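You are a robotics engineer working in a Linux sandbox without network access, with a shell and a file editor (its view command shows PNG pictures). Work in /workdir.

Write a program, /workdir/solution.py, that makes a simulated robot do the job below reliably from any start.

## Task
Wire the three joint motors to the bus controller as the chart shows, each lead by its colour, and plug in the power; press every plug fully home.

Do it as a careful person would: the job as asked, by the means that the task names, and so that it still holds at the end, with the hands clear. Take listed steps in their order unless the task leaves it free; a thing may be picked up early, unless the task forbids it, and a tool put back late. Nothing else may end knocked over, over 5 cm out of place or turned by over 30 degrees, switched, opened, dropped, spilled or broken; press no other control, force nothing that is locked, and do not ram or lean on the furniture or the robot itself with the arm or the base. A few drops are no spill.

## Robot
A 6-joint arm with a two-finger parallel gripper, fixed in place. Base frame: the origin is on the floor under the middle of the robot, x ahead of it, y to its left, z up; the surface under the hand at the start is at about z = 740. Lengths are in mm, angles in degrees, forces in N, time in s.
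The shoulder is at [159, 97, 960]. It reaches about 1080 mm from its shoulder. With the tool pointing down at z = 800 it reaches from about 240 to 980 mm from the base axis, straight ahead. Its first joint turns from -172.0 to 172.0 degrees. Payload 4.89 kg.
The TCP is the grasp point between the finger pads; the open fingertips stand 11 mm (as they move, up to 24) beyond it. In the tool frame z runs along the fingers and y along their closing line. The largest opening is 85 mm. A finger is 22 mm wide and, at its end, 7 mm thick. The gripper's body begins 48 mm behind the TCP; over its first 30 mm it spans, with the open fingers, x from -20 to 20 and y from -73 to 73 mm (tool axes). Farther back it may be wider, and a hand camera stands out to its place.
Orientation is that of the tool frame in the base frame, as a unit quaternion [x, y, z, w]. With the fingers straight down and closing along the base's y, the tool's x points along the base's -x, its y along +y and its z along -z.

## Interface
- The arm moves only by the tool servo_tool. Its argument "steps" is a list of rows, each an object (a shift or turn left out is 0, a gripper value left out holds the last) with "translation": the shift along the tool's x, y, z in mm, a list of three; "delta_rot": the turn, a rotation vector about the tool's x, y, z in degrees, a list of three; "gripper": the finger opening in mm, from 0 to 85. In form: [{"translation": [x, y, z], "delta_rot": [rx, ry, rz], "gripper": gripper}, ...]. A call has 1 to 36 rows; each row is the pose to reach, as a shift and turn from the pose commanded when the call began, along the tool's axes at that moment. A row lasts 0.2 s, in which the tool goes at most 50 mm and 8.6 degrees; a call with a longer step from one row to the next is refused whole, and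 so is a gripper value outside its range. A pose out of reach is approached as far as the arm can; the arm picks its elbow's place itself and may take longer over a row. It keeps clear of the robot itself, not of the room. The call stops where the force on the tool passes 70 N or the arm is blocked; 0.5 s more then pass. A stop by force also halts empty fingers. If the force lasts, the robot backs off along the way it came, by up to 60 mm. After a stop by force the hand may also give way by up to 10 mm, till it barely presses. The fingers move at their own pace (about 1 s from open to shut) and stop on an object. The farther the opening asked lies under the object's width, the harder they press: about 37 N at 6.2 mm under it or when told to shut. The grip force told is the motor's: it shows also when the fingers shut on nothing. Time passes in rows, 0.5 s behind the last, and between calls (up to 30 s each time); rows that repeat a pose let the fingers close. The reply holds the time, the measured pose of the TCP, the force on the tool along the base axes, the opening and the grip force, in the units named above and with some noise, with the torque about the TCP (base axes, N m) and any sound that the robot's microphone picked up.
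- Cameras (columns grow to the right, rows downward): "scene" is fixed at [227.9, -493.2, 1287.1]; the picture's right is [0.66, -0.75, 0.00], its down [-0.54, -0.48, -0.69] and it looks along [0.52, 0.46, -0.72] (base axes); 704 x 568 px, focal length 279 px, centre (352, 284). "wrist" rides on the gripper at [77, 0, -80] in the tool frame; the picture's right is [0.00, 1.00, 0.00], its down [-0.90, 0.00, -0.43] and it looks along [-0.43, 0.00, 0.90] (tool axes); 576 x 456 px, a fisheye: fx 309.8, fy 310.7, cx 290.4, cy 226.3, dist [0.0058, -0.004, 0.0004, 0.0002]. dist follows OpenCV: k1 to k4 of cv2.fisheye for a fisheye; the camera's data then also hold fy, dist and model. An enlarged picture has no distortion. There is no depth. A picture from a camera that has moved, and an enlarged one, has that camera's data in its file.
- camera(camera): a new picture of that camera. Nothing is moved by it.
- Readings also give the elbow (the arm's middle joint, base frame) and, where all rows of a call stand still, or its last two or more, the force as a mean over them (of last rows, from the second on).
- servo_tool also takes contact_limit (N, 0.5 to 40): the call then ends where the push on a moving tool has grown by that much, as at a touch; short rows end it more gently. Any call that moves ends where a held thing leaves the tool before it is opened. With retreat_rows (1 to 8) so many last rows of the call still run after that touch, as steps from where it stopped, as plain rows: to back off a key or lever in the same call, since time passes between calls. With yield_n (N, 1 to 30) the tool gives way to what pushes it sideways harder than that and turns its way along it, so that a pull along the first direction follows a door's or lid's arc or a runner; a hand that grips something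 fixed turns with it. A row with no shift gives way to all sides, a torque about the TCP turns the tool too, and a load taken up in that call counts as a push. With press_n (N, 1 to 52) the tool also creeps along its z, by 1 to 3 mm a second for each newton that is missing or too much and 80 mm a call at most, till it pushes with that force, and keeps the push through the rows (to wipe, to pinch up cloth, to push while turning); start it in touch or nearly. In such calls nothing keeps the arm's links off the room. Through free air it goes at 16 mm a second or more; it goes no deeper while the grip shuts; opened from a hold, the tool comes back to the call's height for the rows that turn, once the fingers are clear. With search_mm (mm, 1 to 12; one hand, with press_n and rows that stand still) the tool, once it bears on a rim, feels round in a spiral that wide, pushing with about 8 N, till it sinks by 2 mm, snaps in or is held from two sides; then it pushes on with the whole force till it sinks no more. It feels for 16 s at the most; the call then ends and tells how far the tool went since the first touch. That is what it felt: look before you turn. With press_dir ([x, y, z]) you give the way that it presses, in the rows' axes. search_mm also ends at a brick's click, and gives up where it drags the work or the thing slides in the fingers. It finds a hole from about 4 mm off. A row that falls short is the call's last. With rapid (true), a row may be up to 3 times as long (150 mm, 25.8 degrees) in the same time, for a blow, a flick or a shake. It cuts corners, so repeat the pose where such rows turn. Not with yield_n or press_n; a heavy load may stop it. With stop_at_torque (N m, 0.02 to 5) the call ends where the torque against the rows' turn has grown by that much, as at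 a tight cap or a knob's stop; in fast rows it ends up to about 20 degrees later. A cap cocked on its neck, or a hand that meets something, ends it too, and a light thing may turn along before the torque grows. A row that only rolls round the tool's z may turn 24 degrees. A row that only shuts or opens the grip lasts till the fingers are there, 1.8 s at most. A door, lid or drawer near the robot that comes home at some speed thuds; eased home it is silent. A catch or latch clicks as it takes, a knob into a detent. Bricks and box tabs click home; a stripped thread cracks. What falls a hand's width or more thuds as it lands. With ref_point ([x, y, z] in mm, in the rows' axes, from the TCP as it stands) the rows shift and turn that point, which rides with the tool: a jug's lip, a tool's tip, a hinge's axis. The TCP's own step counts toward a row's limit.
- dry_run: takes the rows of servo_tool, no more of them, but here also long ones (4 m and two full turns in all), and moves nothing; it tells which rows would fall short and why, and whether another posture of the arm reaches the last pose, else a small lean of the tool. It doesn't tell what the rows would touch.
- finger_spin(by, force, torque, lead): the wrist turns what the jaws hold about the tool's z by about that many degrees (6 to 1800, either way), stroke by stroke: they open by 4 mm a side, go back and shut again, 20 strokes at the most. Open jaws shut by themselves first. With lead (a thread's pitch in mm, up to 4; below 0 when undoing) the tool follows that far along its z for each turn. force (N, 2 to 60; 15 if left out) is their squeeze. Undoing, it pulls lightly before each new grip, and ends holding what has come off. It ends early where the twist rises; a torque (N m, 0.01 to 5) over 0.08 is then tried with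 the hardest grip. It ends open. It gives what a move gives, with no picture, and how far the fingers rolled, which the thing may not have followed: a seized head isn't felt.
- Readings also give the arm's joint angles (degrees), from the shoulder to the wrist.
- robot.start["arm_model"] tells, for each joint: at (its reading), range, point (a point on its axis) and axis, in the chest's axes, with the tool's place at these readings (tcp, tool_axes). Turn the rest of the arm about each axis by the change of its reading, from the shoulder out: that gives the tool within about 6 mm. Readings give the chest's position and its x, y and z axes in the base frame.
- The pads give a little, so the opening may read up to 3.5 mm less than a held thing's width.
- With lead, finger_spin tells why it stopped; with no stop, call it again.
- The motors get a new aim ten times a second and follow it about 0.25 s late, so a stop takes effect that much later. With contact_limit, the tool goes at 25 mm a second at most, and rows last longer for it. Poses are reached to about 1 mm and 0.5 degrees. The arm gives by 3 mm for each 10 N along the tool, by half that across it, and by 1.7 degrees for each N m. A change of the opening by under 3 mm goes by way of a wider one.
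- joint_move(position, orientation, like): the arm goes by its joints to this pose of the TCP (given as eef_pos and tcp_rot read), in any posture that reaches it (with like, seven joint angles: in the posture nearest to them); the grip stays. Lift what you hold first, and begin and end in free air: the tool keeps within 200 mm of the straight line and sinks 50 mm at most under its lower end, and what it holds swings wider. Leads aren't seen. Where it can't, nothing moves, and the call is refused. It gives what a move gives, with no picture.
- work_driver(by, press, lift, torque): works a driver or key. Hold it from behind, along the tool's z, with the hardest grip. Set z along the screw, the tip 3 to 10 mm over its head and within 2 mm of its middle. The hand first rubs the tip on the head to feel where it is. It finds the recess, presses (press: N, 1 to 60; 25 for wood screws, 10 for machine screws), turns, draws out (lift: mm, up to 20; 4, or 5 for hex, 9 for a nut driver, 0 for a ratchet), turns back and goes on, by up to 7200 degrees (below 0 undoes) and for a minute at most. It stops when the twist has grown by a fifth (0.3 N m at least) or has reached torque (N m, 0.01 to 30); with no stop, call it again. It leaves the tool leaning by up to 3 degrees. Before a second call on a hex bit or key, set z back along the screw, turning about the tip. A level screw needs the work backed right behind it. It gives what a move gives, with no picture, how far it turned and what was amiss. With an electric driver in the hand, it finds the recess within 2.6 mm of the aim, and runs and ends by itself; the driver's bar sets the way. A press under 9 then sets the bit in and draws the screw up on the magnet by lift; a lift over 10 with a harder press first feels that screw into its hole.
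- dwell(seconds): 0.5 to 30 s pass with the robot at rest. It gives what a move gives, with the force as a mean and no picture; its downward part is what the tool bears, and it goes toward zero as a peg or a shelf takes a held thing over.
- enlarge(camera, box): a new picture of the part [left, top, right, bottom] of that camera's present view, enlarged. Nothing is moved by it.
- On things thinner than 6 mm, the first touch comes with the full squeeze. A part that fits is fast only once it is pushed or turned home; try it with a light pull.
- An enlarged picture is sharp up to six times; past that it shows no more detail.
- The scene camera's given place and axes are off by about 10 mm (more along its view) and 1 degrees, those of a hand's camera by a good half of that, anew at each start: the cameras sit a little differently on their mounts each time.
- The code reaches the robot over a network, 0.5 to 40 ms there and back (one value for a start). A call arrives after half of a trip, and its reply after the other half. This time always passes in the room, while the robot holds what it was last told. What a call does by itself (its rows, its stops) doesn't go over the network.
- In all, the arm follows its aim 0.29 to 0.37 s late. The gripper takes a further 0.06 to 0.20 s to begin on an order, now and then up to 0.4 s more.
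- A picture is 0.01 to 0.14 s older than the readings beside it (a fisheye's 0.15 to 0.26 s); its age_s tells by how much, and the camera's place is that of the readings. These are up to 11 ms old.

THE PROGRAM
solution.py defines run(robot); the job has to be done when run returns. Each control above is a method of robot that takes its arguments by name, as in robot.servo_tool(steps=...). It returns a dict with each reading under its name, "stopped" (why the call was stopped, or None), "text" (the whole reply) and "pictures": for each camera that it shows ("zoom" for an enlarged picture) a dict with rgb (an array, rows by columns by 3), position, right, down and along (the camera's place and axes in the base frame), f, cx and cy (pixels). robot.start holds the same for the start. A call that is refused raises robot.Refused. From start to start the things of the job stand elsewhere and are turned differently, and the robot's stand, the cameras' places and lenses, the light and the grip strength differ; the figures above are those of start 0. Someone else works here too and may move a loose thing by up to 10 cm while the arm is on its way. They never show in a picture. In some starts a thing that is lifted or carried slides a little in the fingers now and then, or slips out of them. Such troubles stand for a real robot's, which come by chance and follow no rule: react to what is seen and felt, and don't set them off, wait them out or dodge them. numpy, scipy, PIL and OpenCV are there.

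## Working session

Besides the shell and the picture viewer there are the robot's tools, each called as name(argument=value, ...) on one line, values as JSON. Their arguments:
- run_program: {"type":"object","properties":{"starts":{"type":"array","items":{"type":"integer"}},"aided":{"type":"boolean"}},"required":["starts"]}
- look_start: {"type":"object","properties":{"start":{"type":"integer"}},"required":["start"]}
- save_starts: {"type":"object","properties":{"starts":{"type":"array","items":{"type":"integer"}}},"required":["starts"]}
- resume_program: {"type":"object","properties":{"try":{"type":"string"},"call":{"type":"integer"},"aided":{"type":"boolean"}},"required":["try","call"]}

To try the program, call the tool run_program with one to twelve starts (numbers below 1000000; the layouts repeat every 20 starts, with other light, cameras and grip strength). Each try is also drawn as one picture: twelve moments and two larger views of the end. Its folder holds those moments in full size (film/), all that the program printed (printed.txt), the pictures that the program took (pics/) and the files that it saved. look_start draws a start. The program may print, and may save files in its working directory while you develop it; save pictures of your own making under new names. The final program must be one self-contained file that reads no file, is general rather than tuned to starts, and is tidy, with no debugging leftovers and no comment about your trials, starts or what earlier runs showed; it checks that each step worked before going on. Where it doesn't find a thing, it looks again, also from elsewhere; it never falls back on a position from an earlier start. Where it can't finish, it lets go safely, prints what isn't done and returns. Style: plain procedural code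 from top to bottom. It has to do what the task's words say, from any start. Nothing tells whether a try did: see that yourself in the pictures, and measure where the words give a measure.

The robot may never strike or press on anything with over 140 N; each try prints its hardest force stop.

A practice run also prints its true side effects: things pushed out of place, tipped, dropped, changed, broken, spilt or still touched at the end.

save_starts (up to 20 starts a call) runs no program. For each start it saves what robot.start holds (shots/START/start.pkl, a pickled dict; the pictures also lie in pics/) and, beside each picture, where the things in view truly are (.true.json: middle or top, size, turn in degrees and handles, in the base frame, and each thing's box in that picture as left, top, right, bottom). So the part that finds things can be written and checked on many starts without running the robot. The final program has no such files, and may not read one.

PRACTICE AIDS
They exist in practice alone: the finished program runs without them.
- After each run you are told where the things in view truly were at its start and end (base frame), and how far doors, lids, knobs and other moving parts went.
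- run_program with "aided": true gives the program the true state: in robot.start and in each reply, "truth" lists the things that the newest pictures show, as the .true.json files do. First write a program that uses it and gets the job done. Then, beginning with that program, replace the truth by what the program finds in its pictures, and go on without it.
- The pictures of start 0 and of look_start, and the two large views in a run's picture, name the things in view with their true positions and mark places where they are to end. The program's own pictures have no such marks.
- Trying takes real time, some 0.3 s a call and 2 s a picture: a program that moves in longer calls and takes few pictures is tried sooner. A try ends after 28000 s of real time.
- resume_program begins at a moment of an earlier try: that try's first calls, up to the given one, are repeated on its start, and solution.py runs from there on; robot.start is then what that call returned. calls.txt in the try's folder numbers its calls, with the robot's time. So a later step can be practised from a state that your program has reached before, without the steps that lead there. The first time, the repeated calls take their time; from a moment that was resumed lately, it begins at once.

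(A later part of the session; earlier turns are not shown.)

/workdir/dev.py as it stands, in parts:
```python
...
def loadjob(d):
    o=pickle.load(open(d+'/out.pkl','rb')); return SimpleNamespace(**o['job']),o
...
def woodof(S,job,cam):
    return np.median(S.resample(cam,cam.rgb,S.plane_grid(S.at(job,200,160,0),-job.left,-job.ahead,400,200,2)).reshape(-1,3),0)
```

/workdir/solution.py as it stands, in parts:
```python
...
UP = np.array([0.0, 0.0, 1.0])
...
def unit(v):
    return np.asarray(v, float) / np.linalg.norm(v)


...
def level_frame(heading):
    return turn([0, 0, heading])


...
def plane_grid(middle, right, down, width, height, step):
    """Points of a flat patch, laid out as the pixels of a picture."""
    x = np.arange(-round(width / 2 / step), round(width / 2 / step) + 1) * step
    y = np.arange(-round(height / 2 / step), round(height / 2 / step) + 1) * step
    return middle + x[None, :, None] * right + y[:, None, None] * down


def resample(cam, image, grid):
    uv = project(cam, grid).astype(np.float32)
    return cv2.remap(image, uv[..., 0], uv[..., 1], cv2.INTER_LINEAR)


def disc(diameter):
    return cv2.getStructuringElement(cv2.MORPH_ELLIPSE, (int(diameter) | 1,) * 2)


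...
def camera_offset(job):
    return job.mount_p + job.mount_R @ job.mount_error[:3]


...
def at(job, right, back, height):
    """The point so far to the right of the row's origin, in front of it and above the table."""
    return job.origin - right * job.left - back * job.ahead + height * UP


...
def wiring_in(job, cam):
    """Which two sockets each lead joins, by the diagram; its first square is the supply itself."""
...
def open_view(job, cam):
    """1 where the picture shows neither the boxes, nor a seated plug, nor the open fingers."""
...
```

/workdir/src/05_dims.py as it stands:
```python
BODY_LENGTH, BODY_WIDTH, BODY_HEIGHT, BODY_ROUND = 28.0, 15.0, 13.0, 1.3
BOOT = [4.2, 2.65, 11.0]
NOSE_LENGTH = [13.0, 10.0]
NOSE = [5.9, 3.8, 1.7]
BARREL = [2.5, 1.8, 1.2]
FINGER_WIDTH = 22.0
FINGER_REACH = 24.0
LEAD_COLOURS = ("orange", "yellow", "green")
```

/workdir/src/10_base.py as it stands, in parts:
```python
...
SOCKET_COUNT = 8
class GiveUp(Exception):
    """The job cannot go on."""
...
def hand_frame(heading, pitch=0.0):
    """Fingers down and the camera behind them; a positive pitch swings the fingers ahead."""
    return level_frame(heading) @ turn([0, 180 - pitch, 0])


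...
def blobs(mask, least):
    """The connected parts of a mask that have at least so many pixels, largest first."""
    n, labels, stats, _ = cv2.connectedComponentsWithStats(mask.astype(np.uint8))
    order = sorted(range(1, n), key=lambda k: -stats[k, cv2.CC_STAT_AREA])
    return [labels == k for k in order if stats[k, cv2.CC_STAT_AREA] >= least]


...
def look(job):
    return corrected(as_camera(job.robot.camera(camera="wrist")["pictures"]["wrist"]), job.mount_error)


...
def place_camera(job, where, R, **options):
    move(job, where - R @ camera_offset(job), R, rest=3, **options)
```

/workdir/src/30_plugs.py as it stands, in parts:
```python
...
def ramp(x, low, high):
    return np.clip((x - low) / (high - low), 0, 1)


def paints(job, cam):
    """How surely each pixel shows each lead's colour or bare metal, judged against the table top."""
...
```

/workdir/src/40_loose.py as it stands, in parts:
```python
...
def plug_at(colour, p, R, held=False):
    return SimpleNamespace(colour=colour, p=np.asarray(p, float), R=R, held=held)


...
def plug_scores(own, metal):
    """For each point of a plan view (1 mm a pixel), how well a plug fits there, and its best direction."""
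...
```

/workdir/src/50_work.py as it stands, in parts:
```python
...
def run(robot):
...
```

```bash
cd /workdir && cat src/30_plugs.py src/35_chart.py
```

```text
# ---------------------------------------------------------------- seeing plugs

def ramp(x, low, high):
    return np.clip((x - low) / (high - low), 0, 1)


def paints(job, cam):
    """How surely each pixel shows each lead's colour or bare metal, judged against the table top."""
    if not hasattr(cam, "paint"):
        rgb = cv2.GaussianBlur(cam.rgb.astype(np.float32), (0, 0), 0.6 if cam.dist is not None else 1.0)
        r, g, b = cv2.split(np.log((rgb + 6) / (job.wood + 6)).astype(np.float32))
        red, blue, light = r - g, b - g, (r + g + b) / 3
        plain = ramp(blue, -0.15, -0.03) * ramp(-blue, -0.7, -0.55)
        cam.paint = {
            "orange": ramp(red, 0.16, 0.3) * ramp(-blue, 0.02, 0.16) * ramp(r, -0.75, -0.45),
            "yellow": ramp(-blue - 1.3 * abs(red), 0.1, 0.28) * ramp(g, -0.75, -0.45),
            "green": ramp(-red - 0.3 * abs(blue), 0.12, 0.35) * ramp(-blue, -0.1, 0.05),
            "black": ramp(blue - red - 0.25 * light, 0.2, 0.42) * ramp(-light, 0.35, 0.6) * plain,
            "metal": ramp(blue - red, 0.1, 0.26) * ramp(light, -0.95, -0.65) * plain}
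    return cam.paint


def ring(x, radius):
    angles = np.arange(16) * np.pi / 8
    return np.column_stack([np.full(16, x), radius * np.cos(angles), radius * np.sin(angles)])


def block(low, high):
    return np.array([[x, y, z] for x in (low[0], high[0]) for y in (low[1], high[1]) for z in (low[2], high[2])], float)


def plug_parts(colour):
    """Corner points of the plug's convex parts, about the middle of its body."""
    half = np.array([BODY_LENGTH, BODY_WIDTH, BODY_HEIGHT]) / 2
    outward = np.array([unit(v) for v in np.ndindex(2, 2, 2) if any(v)])
    body = (block(-np.ones(3), np.ones(3))[:, None] * (half - BODY_ROUND + BODY_ROUND * outward)).reshape(-1, 3)
    boot = np.vstack([ring(-half[0], BOOT[0]), ring(-half[0] - BOOT[2], BOOT[1])])
    tip = half[0] + NOSE_LENGTH[colour == "black"]
    if colour == "black":
        nose = np.vstack([ring(half[0], BARREL[0]), ring(tip - BARREL[1], BARREL[0]), ring(tip, BARREL[2])])
    else:
        w, h, c = NOSE
        nose = np.vstack([block([half[0], -w, -h], [tip - c, w, h]), block([tip, c - w, c - h], [tip, w - c, h - c])])
    return body, boot, nose


def inside(hull, pixels, margin):
    return np.array([cv2.pointPolygonTest(hull, (float(u), float(v)), True) > -margin for u, v in pixels], bool)


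def outline(cam, plug):
    """Points on the plug's outline (in its own frame), their normals in the picture, and which are metal."""
    parts = plug_parts(plug.colour)
    pixels = [project(cam, plug.p + part @ plug.R.T).astype(np.float32) for part in parts]
    orders = [cv2.convexHull(uv, returnPoints=False)[:, 0] for uv in pixels]
    per_mm = cam.f[0] / np.linalg.norm(plug.p - cam.p)
    points, normals, metal = [], [], []
    for k, hidden_by in enumerate((1, 0, 0)):
        corner, uv = parts[k][orders[k]], pixels[k][orders[k]]
        corner, uv = np.vstack([corner, corner[:1]]), np.vstack([uv, uv[:1]])
        sides = np.diff(uv, axis=0)
        run = np.r_[0, np.cumsum(np.linalg.norm(sides, axis=1))]
        spots = np.arange(0.5 * per_mm, run[-1], 0.9 * per_mm)
        side = np.searchsorted(run, spots, side="right") - 1
        local = np.column_stack([np.interp(spots, run, corner[:, axis]) for axis in range(3)])
        normal = sides[side][:, ::-1] * [1, -1] / np.diff(run)[side, None]
        keep = ~inside(pixels[hidden_by][orders[hidden_by]], project(cam, plug.p + local @ plug.R.T), 0.8 * per_mm)
        if k == 1:
            keep &= local[:, 0] > local[:, 0].min() + 1.5
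        points.append(local[keep]), normals.append(normal[keep]), metal.append(np.full(keep.sum(), k == 2))
    return np.vstack(points), np.vstack(normals), np.concatenate(metal), per_mm


def find_edges(job, cam, plug, reach):
    """For each outline point, the nearest edge of the right paint along its normal."""
    points, normals, metal, per_mm = outline(cam, plug)
    if plug.held:
        clear = between_fingers(job, cam, plug.p + points @ plug.R.T)
        points, normals, metal = points[clear], normals[clear], metal[clear]
    start = project(cam, plug.p + points @ plug.R.T)
    step, lag = 0.1, 6
    offsets = np.arange(-round(reach / step) - lag, round(reach / step) + lag + 1) * step
    uv = (start[:, None] + normals[:, None] * offsets[None, :, None] * per_mm).astype(np.float32)

    def along(image):
        return cv2.remap(image, uv[..., 0], uv[..., 1], cv2.INTER_LINEAR, borderMode=cv2.BORDER_REPLICATE)

    paint = paints(job, cam)
    own = np.where(metal[:, None], along(paint["metal"]), along(paint[plug.colour]))
    drop = np.maximum(own[:, :-2 * lag] - own[:, 2 * lag:], 0)
    colours = along(np.sqrt(cam.rgb.astype(np.float32)))
    sharp = np.linalg.norm(colours[:, lag + 2:2 - lag] - colours[:, lag - 2:-2 - lag], axis=2)
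    score = sharp * drop * (1 - 0.3 * (offsets[lag:-lag] / reach) ** 2)
    best = score.argmax(1)
    near = abs(np.arange(score.shape[1]) - best[:, None]) <= 3
    weight = near * (sharp * ramp(drop, 0, 0.3)) ** 3 + 1e-9
    offset = (weight * offsets[lag:-lag]).sum(1) / weight.sum(1)
    rows = np.arange(len(best))
    sure = ramp(drop[rows, best], 0.2, 0.6) * ramp(sharp[rows, best], 0.4, 1.2)
    return SimpleNamespace(points=points, normals=normals, metal=metal, per_mm=per_mm, offset=offset, sure=sure,
                           pixels=start + normals * offset[:, None] * per_mm)


def between_fingers(job, cam, points):
    """Which points the camera sees past the shut fingers."""
    eye, spots = (cam.p - job.p) @ job.R, (points - job.p) @ job.R
    share = np.clip((FINGER_WIDTH / 2 - spots[:, 0]) / (eye[0] - spots[:, 0]), 0, 1)
    crossing = spots + share[:, None] * (eye - spots)
    return (share == 0) | (abs(crossing[:, 1]) < job.gap / 2 - 0.2)


def shifted(plug, change):
    return SimpleNamespace(**{**vars(plug), "p": plug.p + plug.R @ change[:3], "R": plug.R @ turn(change[3:])})


def fit_plug(job, views, guess, spread, reaches=(4, 2.5, 1.2, 0.7, 0.7)):
    """Fit the plug's outline to the views; spread says how far each coordinate may stray from the guess."""
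    change = np.zeros(6)
    for reach in reaches:
        edges = [find_edges(job, cam, shifted(guess, change), reach) for cam in views]

        def misfit(x):
            plug = shifted(guess, x)
            misses = [((project(cam, plug.p + e.points @ plug.R.T) - e.pixels) * e.normals).sum(1) / e.per_mm * e.sure
                      for cam, e in zip(views, edges)]
            return np.concatenate([*misses, 0.3 * x / spread])

        change = least_squares(misfit, change, loss="cauchy", f_scale=0.2 * reach, max_nfev=15).x
    plug = shifted(guess, change)
    edges = [find_edges(job, cam, plug, 0.7) for cam in views]
    plug.support = float(np.concatenate([(e.sure * (abs(e.offset) < 0.4))[~e.metal] for e in edges]).mean())
    plug.edges = edges
    return plug


# ---------------------------------------------------------------- the chart

def chart_terminals(dark):
    """The straight row of black squares in the diagram, from left to right, or None."""
    depth = cv2.distanceTransform(dark.astype(np.uint8), cv2.DIST_L2, 5)
    for least in (4.0, 5.0, 3.2, 6.0):
        spots = np.array([np.argwhere(part).mean(0)[::-1] for part in blobs(depth > least, 1) if part.sum() < 300])
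        for a in spots:
            for b in spots[spots[:, 0] > a[0] + 200]:
                across = unit(b - a)[::-1] * [-1, 1]
                line = spots[(abs((spots - a) @ across) < 4) & (spots[:, 0] >= a[0]) & (spots[:, 0] <= b[0])]
                line = line[line[:, 0].argsort()]
                gaps = np.diff(line[:, 0])
                if len(line) == SOCKET_COUNT + 1 and gaps.max() < 2.8 * gaps.min():
                    return line
    return None


def wiring_in(job, cam):
    """Which two sockets each lead joins, by the diagram; its first square is the supply itself."""
    sight = unit(at(job, 165, -300, 150) - cam.p)
    grid = plane_grid(cam.p + 400 * sight, -job.left, np.cross(job.left, sight), 620, 420, 0.6)
    paint = {name: resample(cam, layer, grid) for name, layer in paints(job, cam).items()}
    shade = resample(cam, cv2.cvtColor(cam.rgb, cv2.COLOR_RGB2GRAY), grid).astype(np.float32)
    squares = chart_terminals(shade < 0.45 * cv2.dilate(shade, np.ones((31, 31), np.uint8)))
    if squares is None:
        return None
    wiring = {}
    for k, (u, v) in enumerate(squares.round().astype(int)):
        pitch = np.diff(squares[:, 0])[max(k - 2, 0):k + 2].min()
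        below = np.s_[v + int(0.3 * pitch):v + int(0.6 * pitch), u - int(0.3 * pitch):u + int(0.3 * pitch)]
        shares = {colour: paint[colour][below].mean() for colour in LEAD_COLOURS}
        colour = max(shares, key=shares.get)
        if k > 1 and shares[colour] > 0.08:
            wiring.setdefault(colour, []).append(k - 1)
    return wiring if all(len(wiring.get(colour, ())) == 2 for colour in LEAD_COLOURS) else None


def read_chart(job):
    for right, back, height in ((165, 70, 260), (240, 110, 280), (90, 110, 280), (165, 150, 320)):
        place_camera(job, at(job, right, back, height), hand_frame(job.heading, 55))
        wiring = wiring_in(job, look(job))
        if wiring is not None:
            return wiring
    raise GiveUp("the chart cannot be read")
```

```bash
cd /workdir && cat src/40_loose.py src/50_work.py && cat dev.py && ls runs shots 2>/dev/null
```

```text
# ---------------------------------------------------------------- finding loose plugs

def plug_at(colour, p, R, held=False):
    return SimpleNamespace(colour=colour, p=np.asarray(p, float), R=R, held=held)


def home_pose(job, colour, socket):
    return plug_at(colour, job.sockets[socket] - BODY_LENGTH / 2 * job.ahead, level_frame(job.heading))


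def in_row(job, points):
    """Points as (to the right, in front, above the table) of the row's origin."""
    return (np.asarray(points) - job.origin) @ np.column_stack([-job.left, -job.ahead, UP])


def open_view(job, cam):
    """1 where the picture shows neither the boxes, nor a seated plug, nor the open fingers."""
    mask = np.ones(cam.rgb.shape[:2], np.float32)
    solids = [np.array([at(job, *corner) for corner in block([right, -110, 0], [right + 20, 1, BOX_HEIGHT + 2])])
              for right in range(-160, 380, 20)]
    for socket, colour in job.seated.items():
        plug = home_pose(job, colour, socket)
        solids.append(plug.p + block([-20, -9.5, -8], [15, 9.5, 8.5]) @ plug.R.T)
    if cam.dist is not None:
        solids += [job.p + block([-14, side * 41, -30], [14, side * 75, 14]) @ job.R.T for side in (1, -1)]
    for solid in solids:
        cv2.fillConvexPoly(mask, cv2.convexHull(project(cam, solid).clip(-4000, 4000).round().astype(np.int32)), 0)
    return mask


def plug_scores(own, metal):
    """For each point of a plan view (1 mm a pixel), how well a plug fits there, and its best direction."""
    x, y = np.meshgrid(np.arange(-32, 33.0), np.arange(-32, 33.0))
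    best, direction = np.full(own.shape, -9.0, np.float32), np.zeros(own.shape)
    for angle in range(0, 360, 10):
        c, s = np.cos(np.radians(angle)), np.sin(np.radians(angle))
        ahead, aside = x * c + y * s, abs(y * c - x * s)

        def zone(first, last, inner, outer):
            area = (ahead >= first) & (ahead <= last) & (aside >= inner) & (aside <= outer)
            return (area / area.sum()).astype(np.float32)

        painted = (0.8 * zone(-13, 13, 0, 6.5) + 0.2 * zone(-30, -16, 0, 2) - 0.35 * zone(-13, 13, 11, 14)
                   - 0.3 * zone(18, 26, 0, 5) - 0.2 * zone(-28, -18, 6, 9))
        score = cv2.filter2D(own, -1, painted) + cv2.filter2D(metal, -1, 0.15 * zone(17, 24, 0, 4))
        direction[score > best] = angle
        best = np.maximum(best, score)
    return best, direction


def loose_plugs(job, colours, stations):
    """Look down from the stations; returns the likely loose plugs of each colour, best first, and plan views."""
    grid = plane_grid(at(job, 185, 160, 8), -job.left, -job.ahead, 760, 340, 1.0)
    found, plans = {colour: [] for colour in colours}, []
    for right, back in stations:
        place_camera(job, at(job, right, back, 290), hand_frame(job.heading, -6), gap=85)
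        cam = look(job)
        free = open_view(job, cam)
        plan = {name: resample(cam, layer * free, grid) for name, layer in paints(job, cam).items()}
        plans.append((cam, plan))
        for colour in colours:
            scores, direction = plug_scores(plan[colour], plan["metal"])
            peaks = (scores == cv2.dilate(scores, disc(25))) & (scores > 0.42)
            for p, angle, score in zip(grid[peaks], direction[peaks], scores[peaks]):
                plug = plug_at(colour, p - 1.5 * UP, level_frame(job.heading - 90 - angle))
                plug.score = score - np.linalg.norm((p - cam.p)[:2]) / 1500
                plug.cam, plug.plan, plug.grid = cam, plan, grid
                found[colour].append(plug)
    for colour, plugs in found.items():
        plugs.sort(key=lambda plug: -plug.score)
        found[colour] = [a for k, a in enumerate(plugs) if all(np.linalg.norm(a.p - b.p) > 14 for b in plugs[:k])]
    return found


def pose_in(job, views, guess):
    """The plug's pose in close views, trying flat, raised, tilted and rolled starts; None if it is not there."""
    lifts = [unit(guess.cam.p - guess.p) * rise for rise in (0, 8, 20, 35)] if hasattr(guess, "cam") else [np.zeros(3)]
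    starts = [(lift, (roll, pitch, 0)) for lift in lifts for roll, pitch in ((0, 0), (90, 0), (0, 25), (0, -25), (40, 0), (-40, 0))]
    best = None
    for lift, spin in starts:
        start = plug_at(guess.colour, guess.p + lift, guess.R @ turn([0, spin[1], 0]) @ turn([spin[0], 0, 0]))
        plug = fit_plug(job, views, start, np.array([10, 10, 5, 15, 15, 30]), (6, 4, 2.5, 1.2, 0.7))
        if best is None or plug.support > best.support:
            best = plug
        if best.support > 0.8:
            break
    return best if best.support > 0.35 else None


def inspect(job, guess):
    """Three close views of a loose plug and its pose in them."""
    heading = job.heading + np.clip(wrap(heading_of(guess.R[:, 0]) - job.heading), -45, 45)
    frame, views = level_frame(heading), []
    for offset in ([0, 0, 195], [-55, 55, 175], [-55, -55, 175]):
        place_camera(job, guess.p + frame @ offset, hand_frame(heading), gap=85)
        views.append(look_closely(job, guess.p - 8 * guess.R[:, 0], 58))
    return pose_in(job, views, guess), views


# ---------------------------------------------------------------- picking up and plugging in

def grab(job, plug):
    heading = heading_of(plug.R[:, 0])
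    R = hand_frame(heading)
    tips = max(plug.p[2] - 4, job.table + 2.5)
    p = plug.p - 2 * level_frame(heading)[:, 0]
    p[2] = tips + FINGER_REACH
    move(job, p + 60 * UP, R, gap=23)
    move(job, p + 24 * UP, R, pace=20, contact_limit=6)
    creep(job, p + 14 * UP, R, 2)
    move(job, p, R, pace=5, contact_limit=5)
    print("  down", ((job.p - p) @ level_frame(heading)).round(1), job.reply["stopped"])
    set_fingers(job, 0)
    print("  gap", job.gap)
    if not 13.8 < job.gap < 15.8:
        return None
    offset = (plug.p - job.p) @ job.R * [1, 0, 1]
    pitch = -np.degrees(np.arcsin(plug.R[2, 0]))
    return SimpleNamespace(colour=plug.colour, p=offset, R=turn([0, 180 + pitch, 0]))


def hand_pose_for(hold, p, R):
    """Where the hand must be to put the held plug at this pose."""
    hand = R @ hold.R.T
    return p - hand @ hold.p, hand


def see_hold(job, hold):
    """Measure how the plug sits in the fingers now."""
    guess = plug_at(hold.colour, job.p + job.R @ hold.p, job.R @ hold.R, held=True)
    cam = look_closely(job, guess.p, 30)
    plug = fit_plug(job, [cam], guess, np.array([5, 0.4, 2, 0.5, 5, 0.5]), (2.5, 1.2, 0.7, 0.7))
    print("  hold", ((plug.p - guess.p) @ guess.R).round(2), turn_of(guess.R.T @ plug.R).round(1), round(plug.support, 2))
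    job.log.append(("hold", cam, guess, plug, job.p, job.R, job.gap))
    return SimpleNamespace(colour=hold.colour, p=(plug.p - job.p) @ job.R, R=job.R.T @ plug.R)


def insert(job, hold, socket):
    home = home_pose(job, hold.colour, socket)
    nose = NOSE_LENGTH[hold.colour == "black"]
    p, R = hand_pose_for(hold, home.p - (nose + 14) * job.ahead, home.R)
    lifted = np.array([*job.aim_p[:2], p[2] + 26])
    if not (move(job, lifted, pace=15) and move(job, p + 26 * UP, R, pace=25) and move(job, p, R, pace=12, rest=2, contact_limit=6)):
        print("  carry stopped", job.reply["stopped"])
        return False
    hold = see_hold(job, hold)
    p, R = hand_pose_for(hold, home.p, home.R)
    creep(job, p - (nose + 2.5) * job.ahead, R, 4)

    def report(word):
        print("  ", word, ((job.p - p) @ home.R).round(1), (job.force @ home.R).round(1), job.gap, [line for line in job.reply["text"].split("\n")[6:] if not line.startswith(("joint", "elbow", "chest", "finger"))])

    report("before")
    move(job, p + 1 * job.ahead, R, pace=2, contact_limit=15, rest=2)
    report("pushed")
    if (p - job.p) @ job.ahead > nose - 4:
        move(job, p - (nose + 8) * job.ahead, R, pace=5)
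        return False
    for _ in range(8):
        move(job, job.aim_p + 1.5 * job.ahead, R, pace=2, rest=2)
        report("more")
        if -job.force @ job.ahead > 22:
            break
    see_hold(job, hold)
    move(job, job.aim_p + job.ahead * ((job.p - job.aim_p) @ job.ahead + 0.5), R, pace=3)
    report("relaxed")
    return True


def let_go(job):
    set_fingers(job, 22)
    move(job, job.aim_p + 45 * UP, pace=15)


def run(robot):
    job = begin(robot)
    job.log, job.seated = [], {}
    try:
        find_row(job)
        survey_sockets(job)
        print("mount", job.mount_error.round(1), "table", round(job.table, 2), job.wood)
        wiring = read_chart(job)
        print(wiring)
        for colour, sockets in [*wiring.items(), ("black", [0])]:
            for attempt in range(5):
                free = [k for k in sockets if k not in job.seated]
                if not free:
                    break
                plugs = loose_plugs(job, [colour], [(70, 170), (290, 170)])[colour][:len(free)]
                print(colour, [(in_row(job, q.p).round(), round(wrap(heading_of(q.R[:, 0]) - job.heading)), round(float(q.score), 2)) for q in plugs])
                if not plugs:
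                    continue
                plugs.sort(key=lambda q: in_row(job, q.p)[0])
                plug, views = inspect(job, plugs[0])
                job.log.append(("inspect", views, plugs[0], plug))
                if plug is None:
                    continue
                print("  pose", in_row(job, plug.p).round(1), turn_of(level_frame(job.heading).T @ plug.R).round(1), round(plug.support, 2))
                hold = grab(job, plug)
                if hold is not None and insert(job, hold, free[0]):
                    job.seated[free[0]] = colour
                let_go(job)
        loose_plugs(job, [], [(70, 170), (290, 170)])
    except GiveUp as trouble:
        print("Not done:", trouble)
    import pickle
    d = dict(vars(job)); d.pop("robot"); d.pop("fit", None)
    pickle.dump({"job": d}, open("out.pkl", "wb"))
import json,glob,pickle,cv2,numpy as np
def loadpic(path):
    d=json.load(open(path.replace('.png','.json'))); d['rgb']=cv2.imread(path)[:,:,::-1]; return d
from types import SimpleNamespace
def loadjob(d):
    o=pickle.load(open(d+'/out.pkl','rb')); return SimpleNamespace(**o['job']),o
def draw_fit(S,cam,plug,e=None,size=None):
    im=cam.rgb[:,:,::-1].copy()
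    pts,_,_,_=S.outline(cam,plug)
    for u,v in S.project(cam,plug.p+pts@plug.R.T): cv2.circle(im,(int(u*16),int(v*16)),20,(255,0,255),-1,cv2.LINE_AA,4)
    if e is not None:
        for (u,v),w in zip(e.pixels,e.sure):
            if w>0.3: cv2.circle(im,(int(u*16),int(v*16)),16,(255,255,0),-1,cv2.LINE_AA,4)
    im=im[::-1,::-1]
    return cv2.resize(im,(size,size),interpolation=cv2.INTER_AREA) if size else im
def woodof(S,job,cam):
    return np.median(S.resample(cam,cam.rgb,S.plane_grid(S.at(job,200,160,0),-job.left,-job.ahead,400,200,2)).reshape(-1,3),0)
runs:
002_start1
003_start0
004_start0
005_start0
006_start0
007_start1
007_start10
007_start3
007_start9
008_start1
008_start11
008_start16
008_start18
008_start3
008_start5
009_start0

shots:
0
1
10
11
12
13
14
15
16
17
18
19
2
3
4
5
6
7
8
9
```

```bash
cd /workdir && sh mk.sh && cat > t_chart.py <<'E'
import solution as S, dev, numpy as np, cv2, sys
ims=[]
for d in ['007_start9','007_start10','008_start1','008_start11','008_start18']:
    job,o=dev.loadjob('runs/'+d)
    print(d,o.keys(), [k for k in vars(job)])
    cam=o['chart']
    if isinstance(cam,list): cam=cam[0]
    if not hasattr(job,'wood'): job.wood=dev.woodof(S,job,o['over'][0])
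    sight = S.unit(S.at(job, 165, -300, 150) - cam.p)
    grid = S.plane_grid(cam.p + 400 * sight, -job.left, np.cross(job.left, sight), 620, 420, 0.6)
    ims.append(S.resample(cam,cam.rgb,grid)[:,:,::-1])
    print(S.wiring_in(job,cam))
m=np.vstack([np.hstack(ims[:2]),np.hstack(ims[2:4])])
cv2.imwrite('tmp/a.png',m)
E
python3 t_chart.py
```

```text
007_start9 dict_keys(['over', 'truth260', 'truth40', 'chart', 'close', 'job']) ['table', 'mount_error', 'reply', 'p', 'R', 'gap', 'force', 'aim_p', 'aim_R', 'mount_p', 'mount_R', 'heading', 'ahead', 'left', 'origin', 'views', 'sockets']
None
007_start10 dict_keys(['over', 'truth260', 'truth40', 'chart', 'close', 'job']) ['table', 'mount_error', 'reply', 'p', 'R', 'gap', 'force', 'aim_p', 'aim_R', 'mount_p', 'mount_R', 'heading', 'ahead', 'left', 'origin', 'views', 'sockets']
{'orange': [1, 4], 'yellow': [2, 5], 'green': [3, 6]}
008_start1 dict_keys(['over', 'truth260', 'truth40', 'chart', 'close', 'job']) ['table', 'mount_error', 'reply', 'p', 'R', 'gap', 'force', 'aim_p', 'aim_R', 'mount_p', 'mount_R', 'heading', 'ahead', 'left', 'origin', 'views', 'sockets']
None
008_start11 dict_keys(['over', 'truth260', 'truth40', 'chart', 'close', 'job']) ['table', 'mount_error', 'reply', 'p', 'R', 'gap', 'force', 'aim_p', 'aim_R', 'mount_p', 'mount_R', 'heading', 'ahead', 'left', 'origin', 'views', 'sockets']
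None
008_start18 dict_keys(['over', 'truth260', 'truth40', 'chart', 'close', 'job']) ['table', 'mount_error', 'reply', 'p', 'R', 'gap', 'force', 'aim_p', 'aim_R', 'mount_p', 'mount_R', 'heading', 'ahead', 'left', 'origin', 'views', 'sockets']
None
```

View /workdir/tmp/a.png

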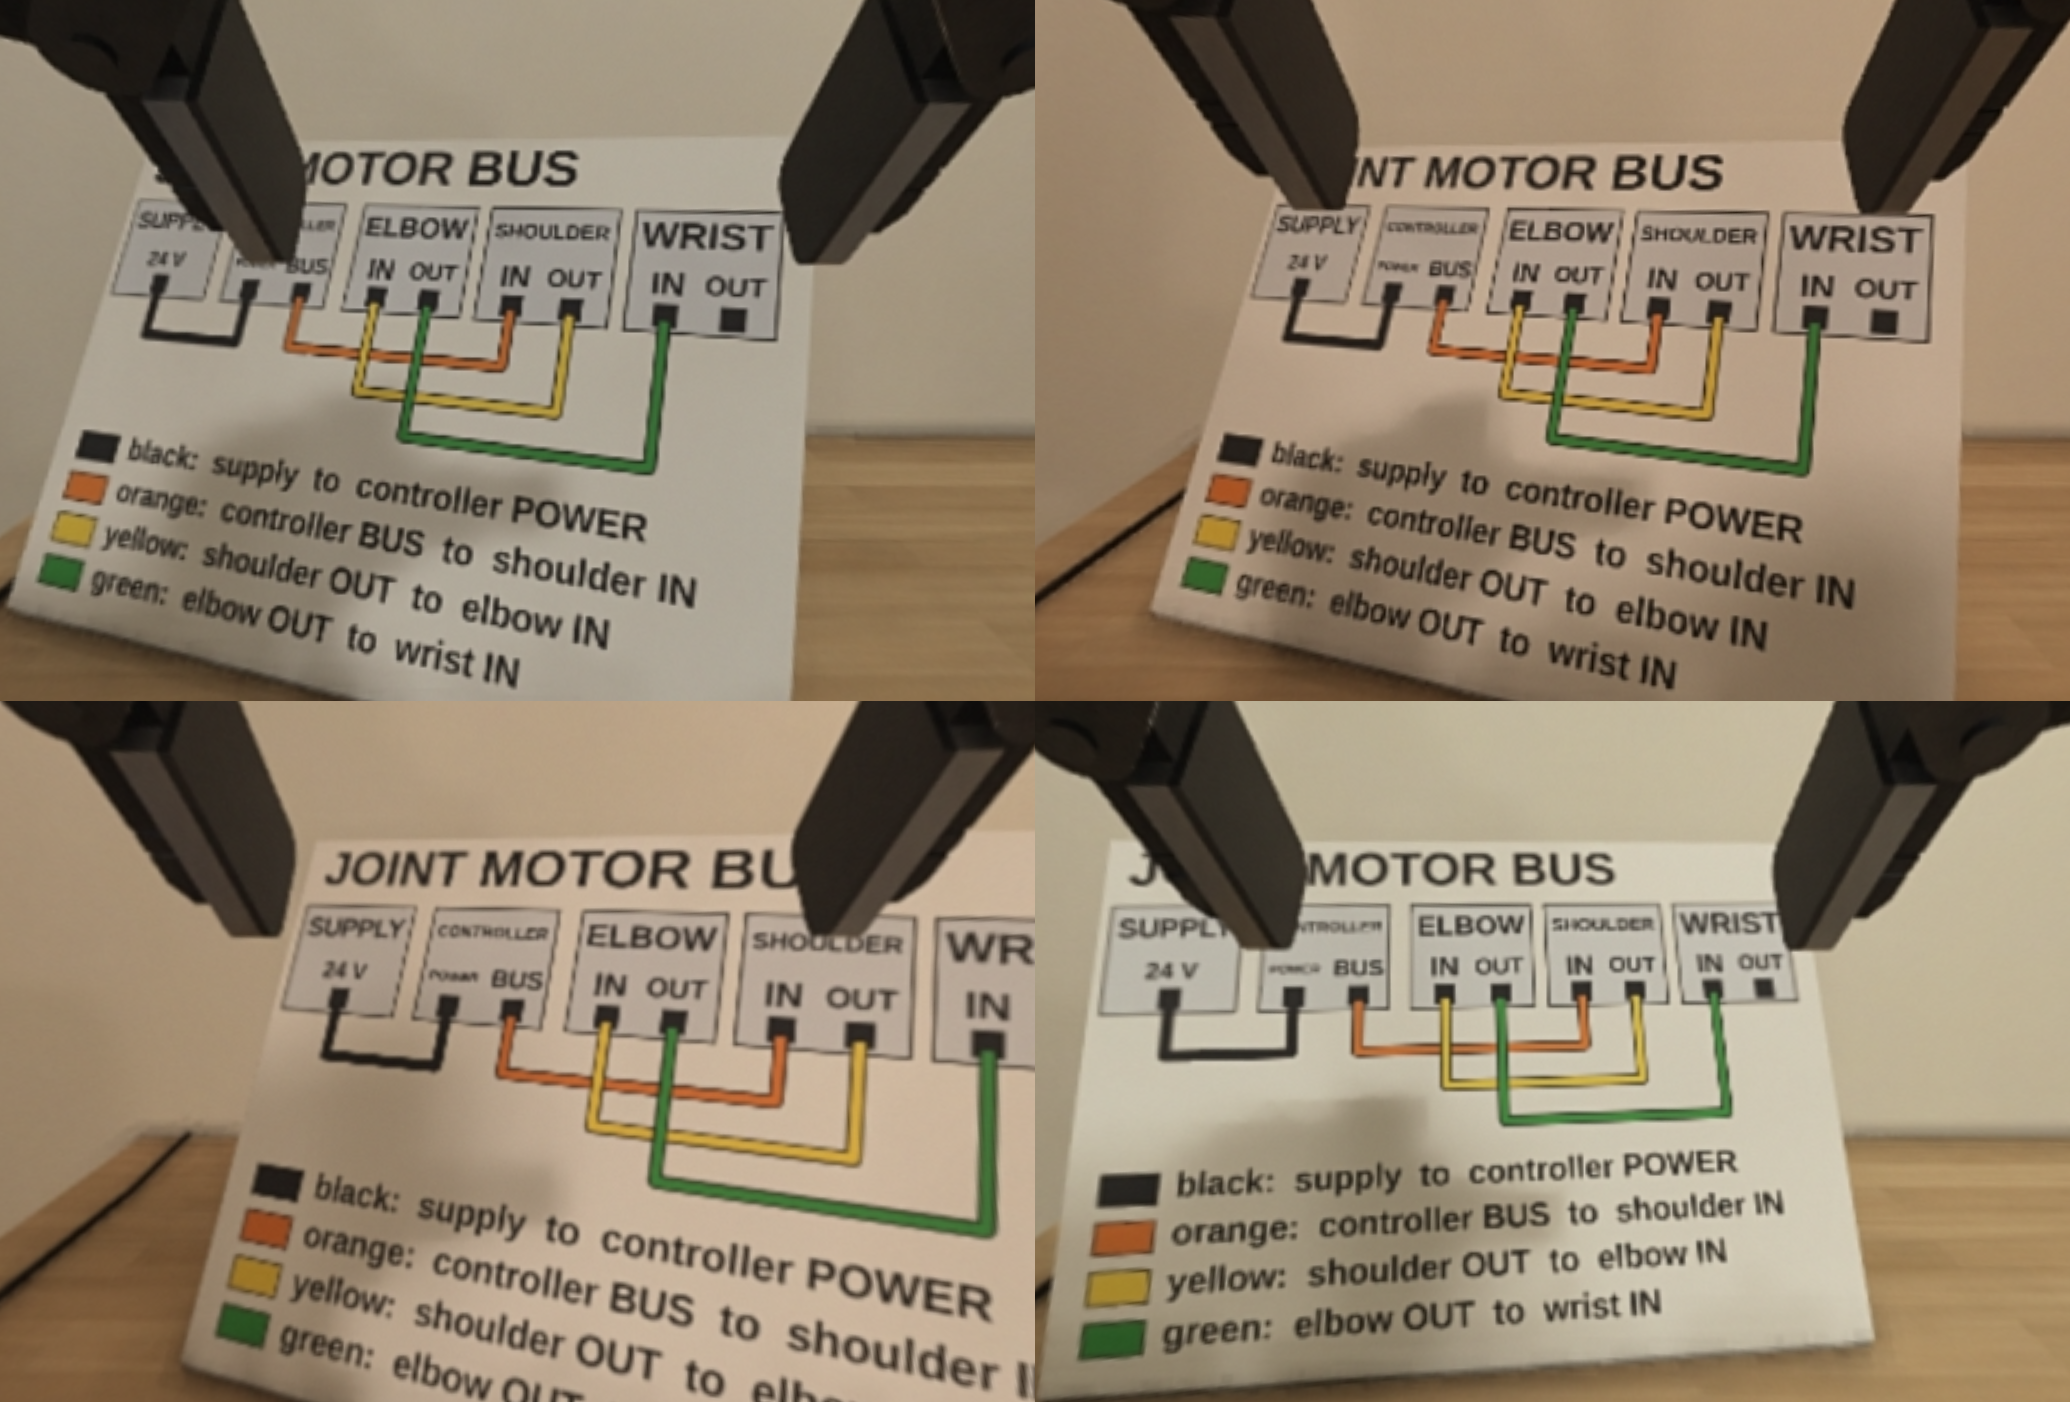

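```bash
cd /workdir && cat > src/35_chart.py <<'E'

# ---------------------------------------------------------------- the chart

def box_mean(image, dx, dy, width, height):
    """At each pixel, the mean over a box whose middle lies dx, dy from it."""
    return np.roll(cv2.blur(image, (width, height)), (-dy, -dx), (0, 1))


def wire_ends(paint, dark):
    """The two pixels where a wire of this paint most surely leaves a black square downward."""
    beside = np.maximum(box_mean(paint, -13, 18, 3, 13), box_mean(paint, 13, 18, 3, 13))
    score = box_mean(paint, 0, 12, 3, 21) * box_mean(dark, 0, -5, 11, 5) * (1 - beside)
    ends = []
    for _ in range(2):
        _, best, _, pixel = cv2.minMaxLoc(score)
        if best > 0.2:
            ends.append(pixel)
        cv2.circle(score, pixel, 25, 0, -1)
    return ends


def wiring_in(job, cam):
    """Which two sockets each lead joins. The diagram's squares are the supply, then the sockets in their order."""
    sight = unit(at(job, 165, -300, 150) - cam.p)
    grid = plane_grid(cam.p + 400 * sight, -job.left, np.cross(job.left, sight), 900, 480, 0.6)
    shade = resample(cam, cv2.cvtColor(cam.rgb, cv2.COLOR_RGB2GRAY), grid).astype(np.float32)
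    dark = ramp(1 - shade / (cv2.dilate(shade, np.ones((41, 41), np.uint8)) + 1), 0.4, 0.62)
    ends = {colour: wire_ends(resample(cam, paints(job, cam)[colour], grid), dark) for colour in LEAD_COLOURS}
    points = np.array([end for pair in ends.values() for end in pair], float)
    if len(points) < 6:
        return None
    x = np.arange(shade.shape[1])
    line = np.polyfit(*points.T, 1)
    on_line = map_coordinates(cv2.blur(dark, (1, 5)), [np.polyval(line, x) - 4, x], order=1) > 0.6
    squares = np.array([x[run[0]].mean() for run in blobs(on_line[None], 9) if run.sum() < 45])
    first = np.sort(squares[squares < points[:, 0].min() - 12])[-2:]
    squares = np.r_[first, np.sort(squares[squares >= points[:, 0].min() - 12])]
    if len(first) < 2 or abs(np.polyval(line, points[:, 0]) - points[:, 1]).max() > 4:
        return None
    wiring = {colour: sorted(int(abs(squares - u).argmin()) - 1 for u, _ in pair) for colour, pair in ends.items()}
    used = {socket for pair in wiring.values() for socket in pair}
    in_squares = all(abs(squares - u).min() < 8 for u in points[:, 0])
    return wiring if in_squares and len(used) == 6 and max(used) < SOCKET_COUNT else None


def read_chart(job):
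    """The wiring, as soon as two views of the chart agree on it."""
    readings = []
    for right, back, height in ((130, 70, 260), (200, 70, 260), (260, 110, 280), (70, 110, 280), (165, 150, 320),
                                (165, 30, 230)):
        place_camera(job, at(job, right, back, height), hand_frame(job.heading, 56))
        wiring = wiring_in(job, look(job))
        print("chart", wiring)
        if wiring is not None and wiring in readings:
            return wiring
        readings.append(wiring)
    raise GiveUp("the chart cannot be read")
E
sh mk.sh; python3 t_chart.py | grep -v dict_keys
```

```text
None
{'orange': [1, 4], 'yellow': [2, 5], 'green': [3, 6]}
{'orange': [1, 4], 'yellow': [2, 5], 'green': [3, 6]}
{'orange': [1, 4], 'yellow': [2, 5], 'green': [3, 6]}
{'orange': [1, 4], 'yellow': [2, 5], 'green': [3, 6]}
```

```bash
cd /workdir && cat > t_chart2.py <<'E'
import solution as S, dev, numpy as np, cv2, sys
from solution import *
job,o=dev.loadjob('runs/007_start9'); cam=o['chart']; job.wood=dev.woodof(S,job,o['over'][0])
sight = unit(at(job, 165, -300, 150) - cam.p)
grid = plane_grid(cam.p + 400 * sight, -job.left, np.cross(job.left, sight), 900, 480, 0.6)
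shade = resample(cam, cv2.cvtColor(cam.rgb, cv2.COLOR_RGB2GRAY), grid).astype(np.float32)
dark = ramp(1 - shade / (cv2.dilate(shade, np.ones((41, 41), np.uint8)) + 1), 0.4, 0.62)
ends = {colour: wire_ends(resample(cam, paints(job, cam)[colour], grid), dark) for colour in LEAD_COLOURS}
print(ends)
points = np.array([end for pair in ends.values() for end in pair], float)
x = np.arange(shade.shape[1])
line = np.polyfit(*points.T, 1)
on_line = map_coordinates(cv2.blur(dark, (1, 5)), [np.polyval(line, x) - 4, x], order=1) > 0.6
print(sorted((x[run[0]].mean(),run.sum()) for run in blobs(on_line[None], 1)))
cv2.imwrite('tmp/a.png',np.vstack([dark*255,resample(cam, paints(job, cam)['yellow'], grid)*255]))
E
python3 t_chart2.py
```

```text
{'orange': [(741, 363), (739, 388)], 'yellow': [(801, 367), (605, 355)], 'green': [(897, 370), (657, 356)]}
[(np.float64(389.0), np.int64(11)), (np.float64(479.0), np.int64(13)), (np.float64(526.0), np.int64(5)), (np.float64(537.0), np.int64(3)), (np.float64(600.5), np.int64(4)), (np.float64(613.5), np.int64(6)), (np.float64(654.0), np.int64(7)), (np.float64(664.0), np.int64(9)), (np.float64(736.0), np.int64(7)), (np.float64(749.5), np.int64(8)), (np.float64(794.5), np.int64(8)), (np.float64(809.5), np.int64(8)), (np.float64(857.0), np.int64(1)), (np.float64(897.0), np.int64(23)), (np.float64(965.0), np.int64(25))][ WARN:0@2.317] global loadsave.cpp:1063 imwrite_ Unsupported depth image for selected encoder is fallbacked to CV_8U.
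```

```bash
cd /workdir && cat > src/35_chart.py <<'E'

# ---------------------------------------------------------------- the chart

def box_mean(image, dx, dy, width, height):
    """At each pixel, the mean over a box whose middle lies dx, dy from it."""
    return np.roll(cv2.blur(image, (width, height)), (-dy, -dx), (0, 1))


def wire_ends(ink, dark):
    """The two pixels where a wire of this ink most surely leaves a black square downward."""
    beside = np.maximum(box_mean(ink, -13, 16, 3, 11), box_mean(ink, 13, 16, 3, 11))
    score = box_mean(ink, 0, 12, 3, 21) * box_mean(dark * (1 - ink), 0, -5, 11, 5) * (1 - beside)
    ends = []
    for _ in range(2):
        _, best, _, (u, v) = cv2.minMaxLoc(score)
        if best > 0.25:
            ends.append((u, v))
        score[:, max(u - 25, 0):u + 25] = 0
    return ends


def wiring_in(job, cam):
    """Which two sockets each lead joins. The diagram's squares are the supply, then the sockets in their order."""
    sight = unit(at(job, 165, -300, 150) - cam.p)
    grid = plane_grid(cam.p + 400 * sight, -job.left, np.cross(job.left, sight), 900, 480, 0.6)
    rgb = resample(cam, cam.rgb, grid).astype(np.float32) + 4
    paper = cv2.dilate(cv2.blur(rgb, (5, 5)), np.ones((41, 41), np.uint8))
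    r, g, b = cv2.split(np.log(rgb / paper))
    dark = ramp(-(r + g + b) / 3, 0.5, 0.95)
    inks = {"orange": ramp(r - g, 0.2, 0.36) * ramp(r, -0.9, -0.6),
            "yellow": ramp(g - b - 1.5 * abs(r - g), 0.05, 0.25) * ramp(g, -0.9, -0.6),
            "green": ramp(g - r, 0.12, 0.3)}
    ends = {colour: wire_ends(ink, dark) for colour, ink in inks.items()}
    points = np.array([end for pair in ends.values() for end in pair], float)
    if len(points) < 6:
        return None
    x = np.arange(dark.shape[1])
    line = np.polyfit(*points.T, 1)
    on_line = map_coordinates(cv2.blur(dark + sum(inks.values()), (3, 3)), [np.polyval(line, x) - 5, x], order=1) > 0.5
    squares = np.sort([x[run[0]].mean() for run in blobs(on_line[None], 9) if run.sum() < 45])
    before = int(np.sum(squares < points[:, 0].min() - 12))
    if before < 2 or abs(np.polyval(line, points[:, 0]) - points[:, 1]).max() > 5:
        return None
    squares = squares[before - 2:]
    wiring = {colour: sorted(int(abs(squares - u).argmin()) - 1 for u, _ in pair) for colour, pair in ends.items()}
    used = {socket for pair in wiring.values() for socket in pair}
    in_squares = all(abs(squares - u).min() < 8 for u in points[:, 0])
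    return wiring if in_squares and len(used) == 6 and max(used) < SOCKET_COUNT else None


def read_chart(job):
    """The wiring, as soon as two views of the chart agree on it."""
    readings = []
    for right, back, height in ((130, 70, 260), (200, 70, 260), (260, 110, 280), (70, 110, 280), (165, 150, 320),
                                (165, 30, 230)):
        place_camera(job, at(job, right, back, height), hand_frame(job.heading, 56))
        wiring = wiring_in(job, look(job))
        print("chart", wiring)
        if wiring is not None and wiring in readings:
            return wiring
        readings.append(wiring)
    raise GiveUp("the chart cannot be read")
E
sh mk.sh; python3 t_chart.py | grep -v dict_keys
cat > t_loose.py <<'E'
import solution as S, dev, numpy as np, cv2, sys
from solution import *
ims=[]
for d in ['007_start9','007_start10','008_start1','008_start11','008_start18']:
    job,o=dev.loadjob('runs/'+d); job.wood=dev.woodof(S,job,o['over'][0]); job.seated={}
    grid = plane_grid(at(job, 150, 150, 8), -job.left, -job.ahead, 760, 360, 1.0)
    cam=o['over'][0]
    job.R=cam.R@job.mount_R.T; job.p=cam.p-job.R@camera_offset(job)
    free=open_view(job,cam)
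    ims.append(np.hstack([resample(cam,cam.rgb,grid)[:,:,::-1],cv2.cvtColor((resample(cam,paints(job,cam)['black']*(0.3+0.7*free),grid)*255).astype(np.uint8),8)]))
cv2.imwrite('tmp/a.png',np.vstack(ims[:4]))
E
python3 t_loose.py
```

```text
{'orange': [1, 4], 'yellow': [2, 5], 'green': [3, 6]}
{'orange': [1, 4], 'yellow': [2, 5], 'green': [3, 6]}
{'orange': [1, 4], 'yellow': [2, 5], 'green': [3, 6]}
{'orange': [1, 4], 'yellow': [2, 5], 'green': [3, 6]}
{'orange': [1, 4], 'yellow': [2, 5], 'green': [3, 6]}
```

View /workdir/tmp/a.png

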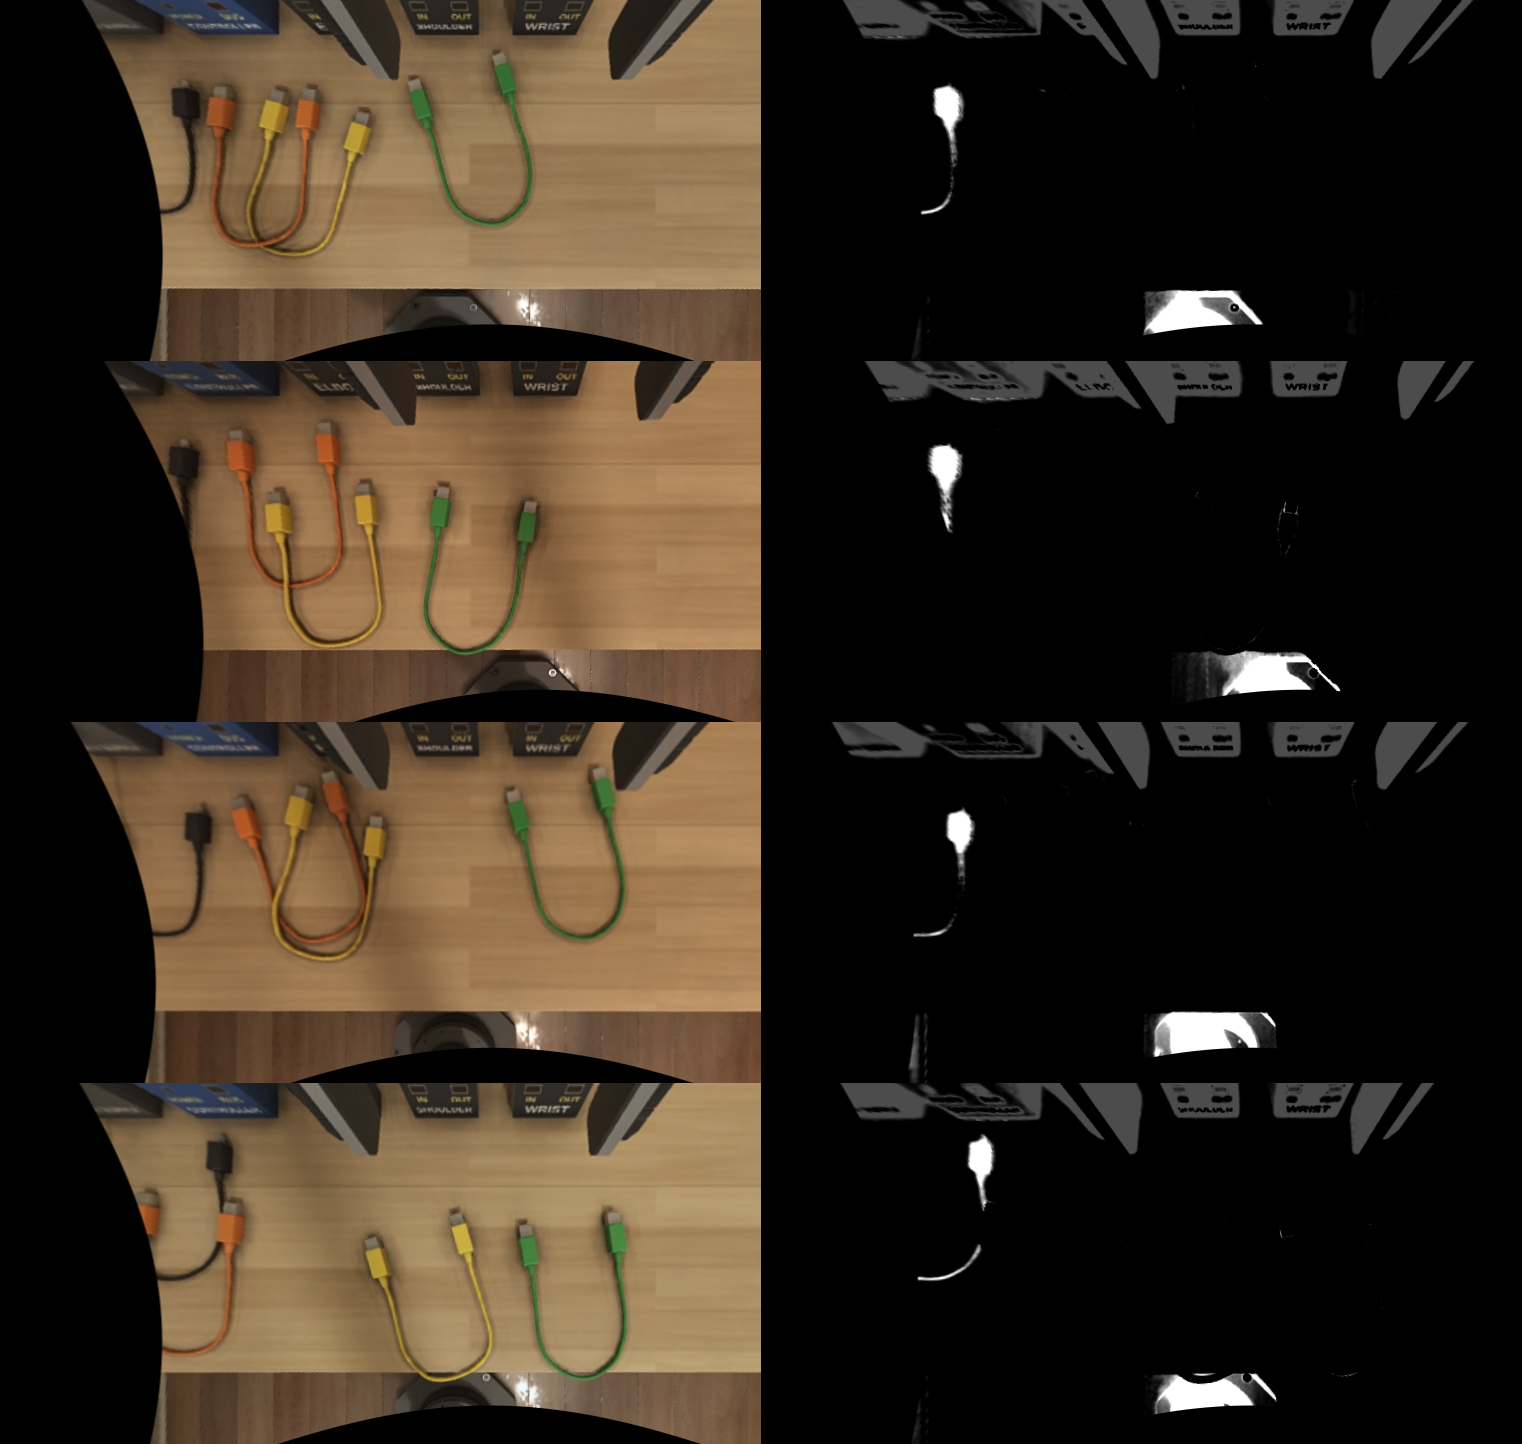

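```bash
cd /workdir && python3 - <<'E'
import re
s=open('src/40_loose.py').read()
a=s.index('def plug_scores'); b=s.index('def pose_in')
s=s[:a]+'''def plug_scores(own, metal):
    """For each point of a plan view, how well a plug fits there, and its best direction."""
    own = own * (cv2.dilate(cv2.erode(own, disc(32 / PLAN_STEP)), disc(50 / PLAN_STEP)) < 0.5)
    x, y = np.meshgrid(*[np.arange(-32, 33, PLAN_STEP, np.float32)] * 2)
    best, direction = np.full(own.shape, -9.0, np.float32), np.zeros(own.shape)
    for angle in range(0, 360, 10):
        c, s = np.cos(np.radians(angle)), np.sin(np.radians(angle))
        ahead, aside = x * c + y * s, abs(y * c - x * s)

        def zone(first, last, inner, outer):
            area = (ahead >= first) & (ahead <= last) & (aside >= inner) & (aside <= outer)
            return (area / area.sum()).astype(np.float32)

        painted = (0.8 * zone(-13, 13, 0, 6.5) + 0.2 * zone(-30, -16, 0, 2) - 0.35 * zone(-13, 13, 11, 14)
                   - 0.3 * zone(18, 26, 0, 5) - 0.2 * zone(-28, -18, 6, 9))
        score = cv2.filter2D(own, -1, painted) + cv2.filter2D(metal, -1, 0.15 * zone(17, 24, 0, 4))
        direction[score > best] = angle
        best = np.maximum(best, score)
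    return best, direction


def loose_plugs(job, colours, stations):
    """Look down from the stations; returns the likely loose plugs of each colour, best first."""
    grid = plane_grid(at(job, 185, 140, 8), -job.left, -job.ahead, 760, 300, PLAN_STEP)
    found = {colour: [] for colour in colours}
    for right, back in stations:
        place_camera(job, at(job, right, back, 290), hand_frame(job.heading, -6), gap=85)
        cam = look(job)
        free = open_view(job, cam)
        plan = {name: resample(cam, layer * free, grid) for name, layer in paints(job, cam).items()}
        for colour in colours:
            scores, direction = plug_scores(plan[colour], plan["metal"])
            peaks = (scores == cv2.dilate(scores, disc(25 / PLAN_STEP))) & (scores > 0.42)
            for p, angle, score in zip(grid[peaks], direction[peaks], scores[peaks]):
                plug = plug_at(colour, p - 1.5 * UP, level_frame(job.heading - 90 - angle))
                plug.score = score - np.linalg.norm((p - cam.p)[:2]) / 1500
                plug.cam, plug.plan, plug.grid = cam, plan, grid
                found[colour].append(plug)
    for colour, plugs in found.items():
        plugs.sort(key=lambda plug: -plug.score)
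        found[colour] = [a for k, a in enumerate(plugs) if all(np.linalg.norm(a.p - b.p) > 14 for b in plugs[:k])]
    return found


'''+s[b:]
open('src/40_loose.py','w').write(s)
s=open('src/05_dims.py').read()
s+='PLAN_STEP = 2.0\n'
open('src/05_dims.py','w').write(s)
E
sh mk.sh; python3 - <<'E'
import solution as S, numpy as np, time
a=np.random.rand(151,381).astype(np.float32)
t=time.time(); S.plug_scores(a,a); print(time.time()-t)
E
```

```text
1.5815708637237549
```

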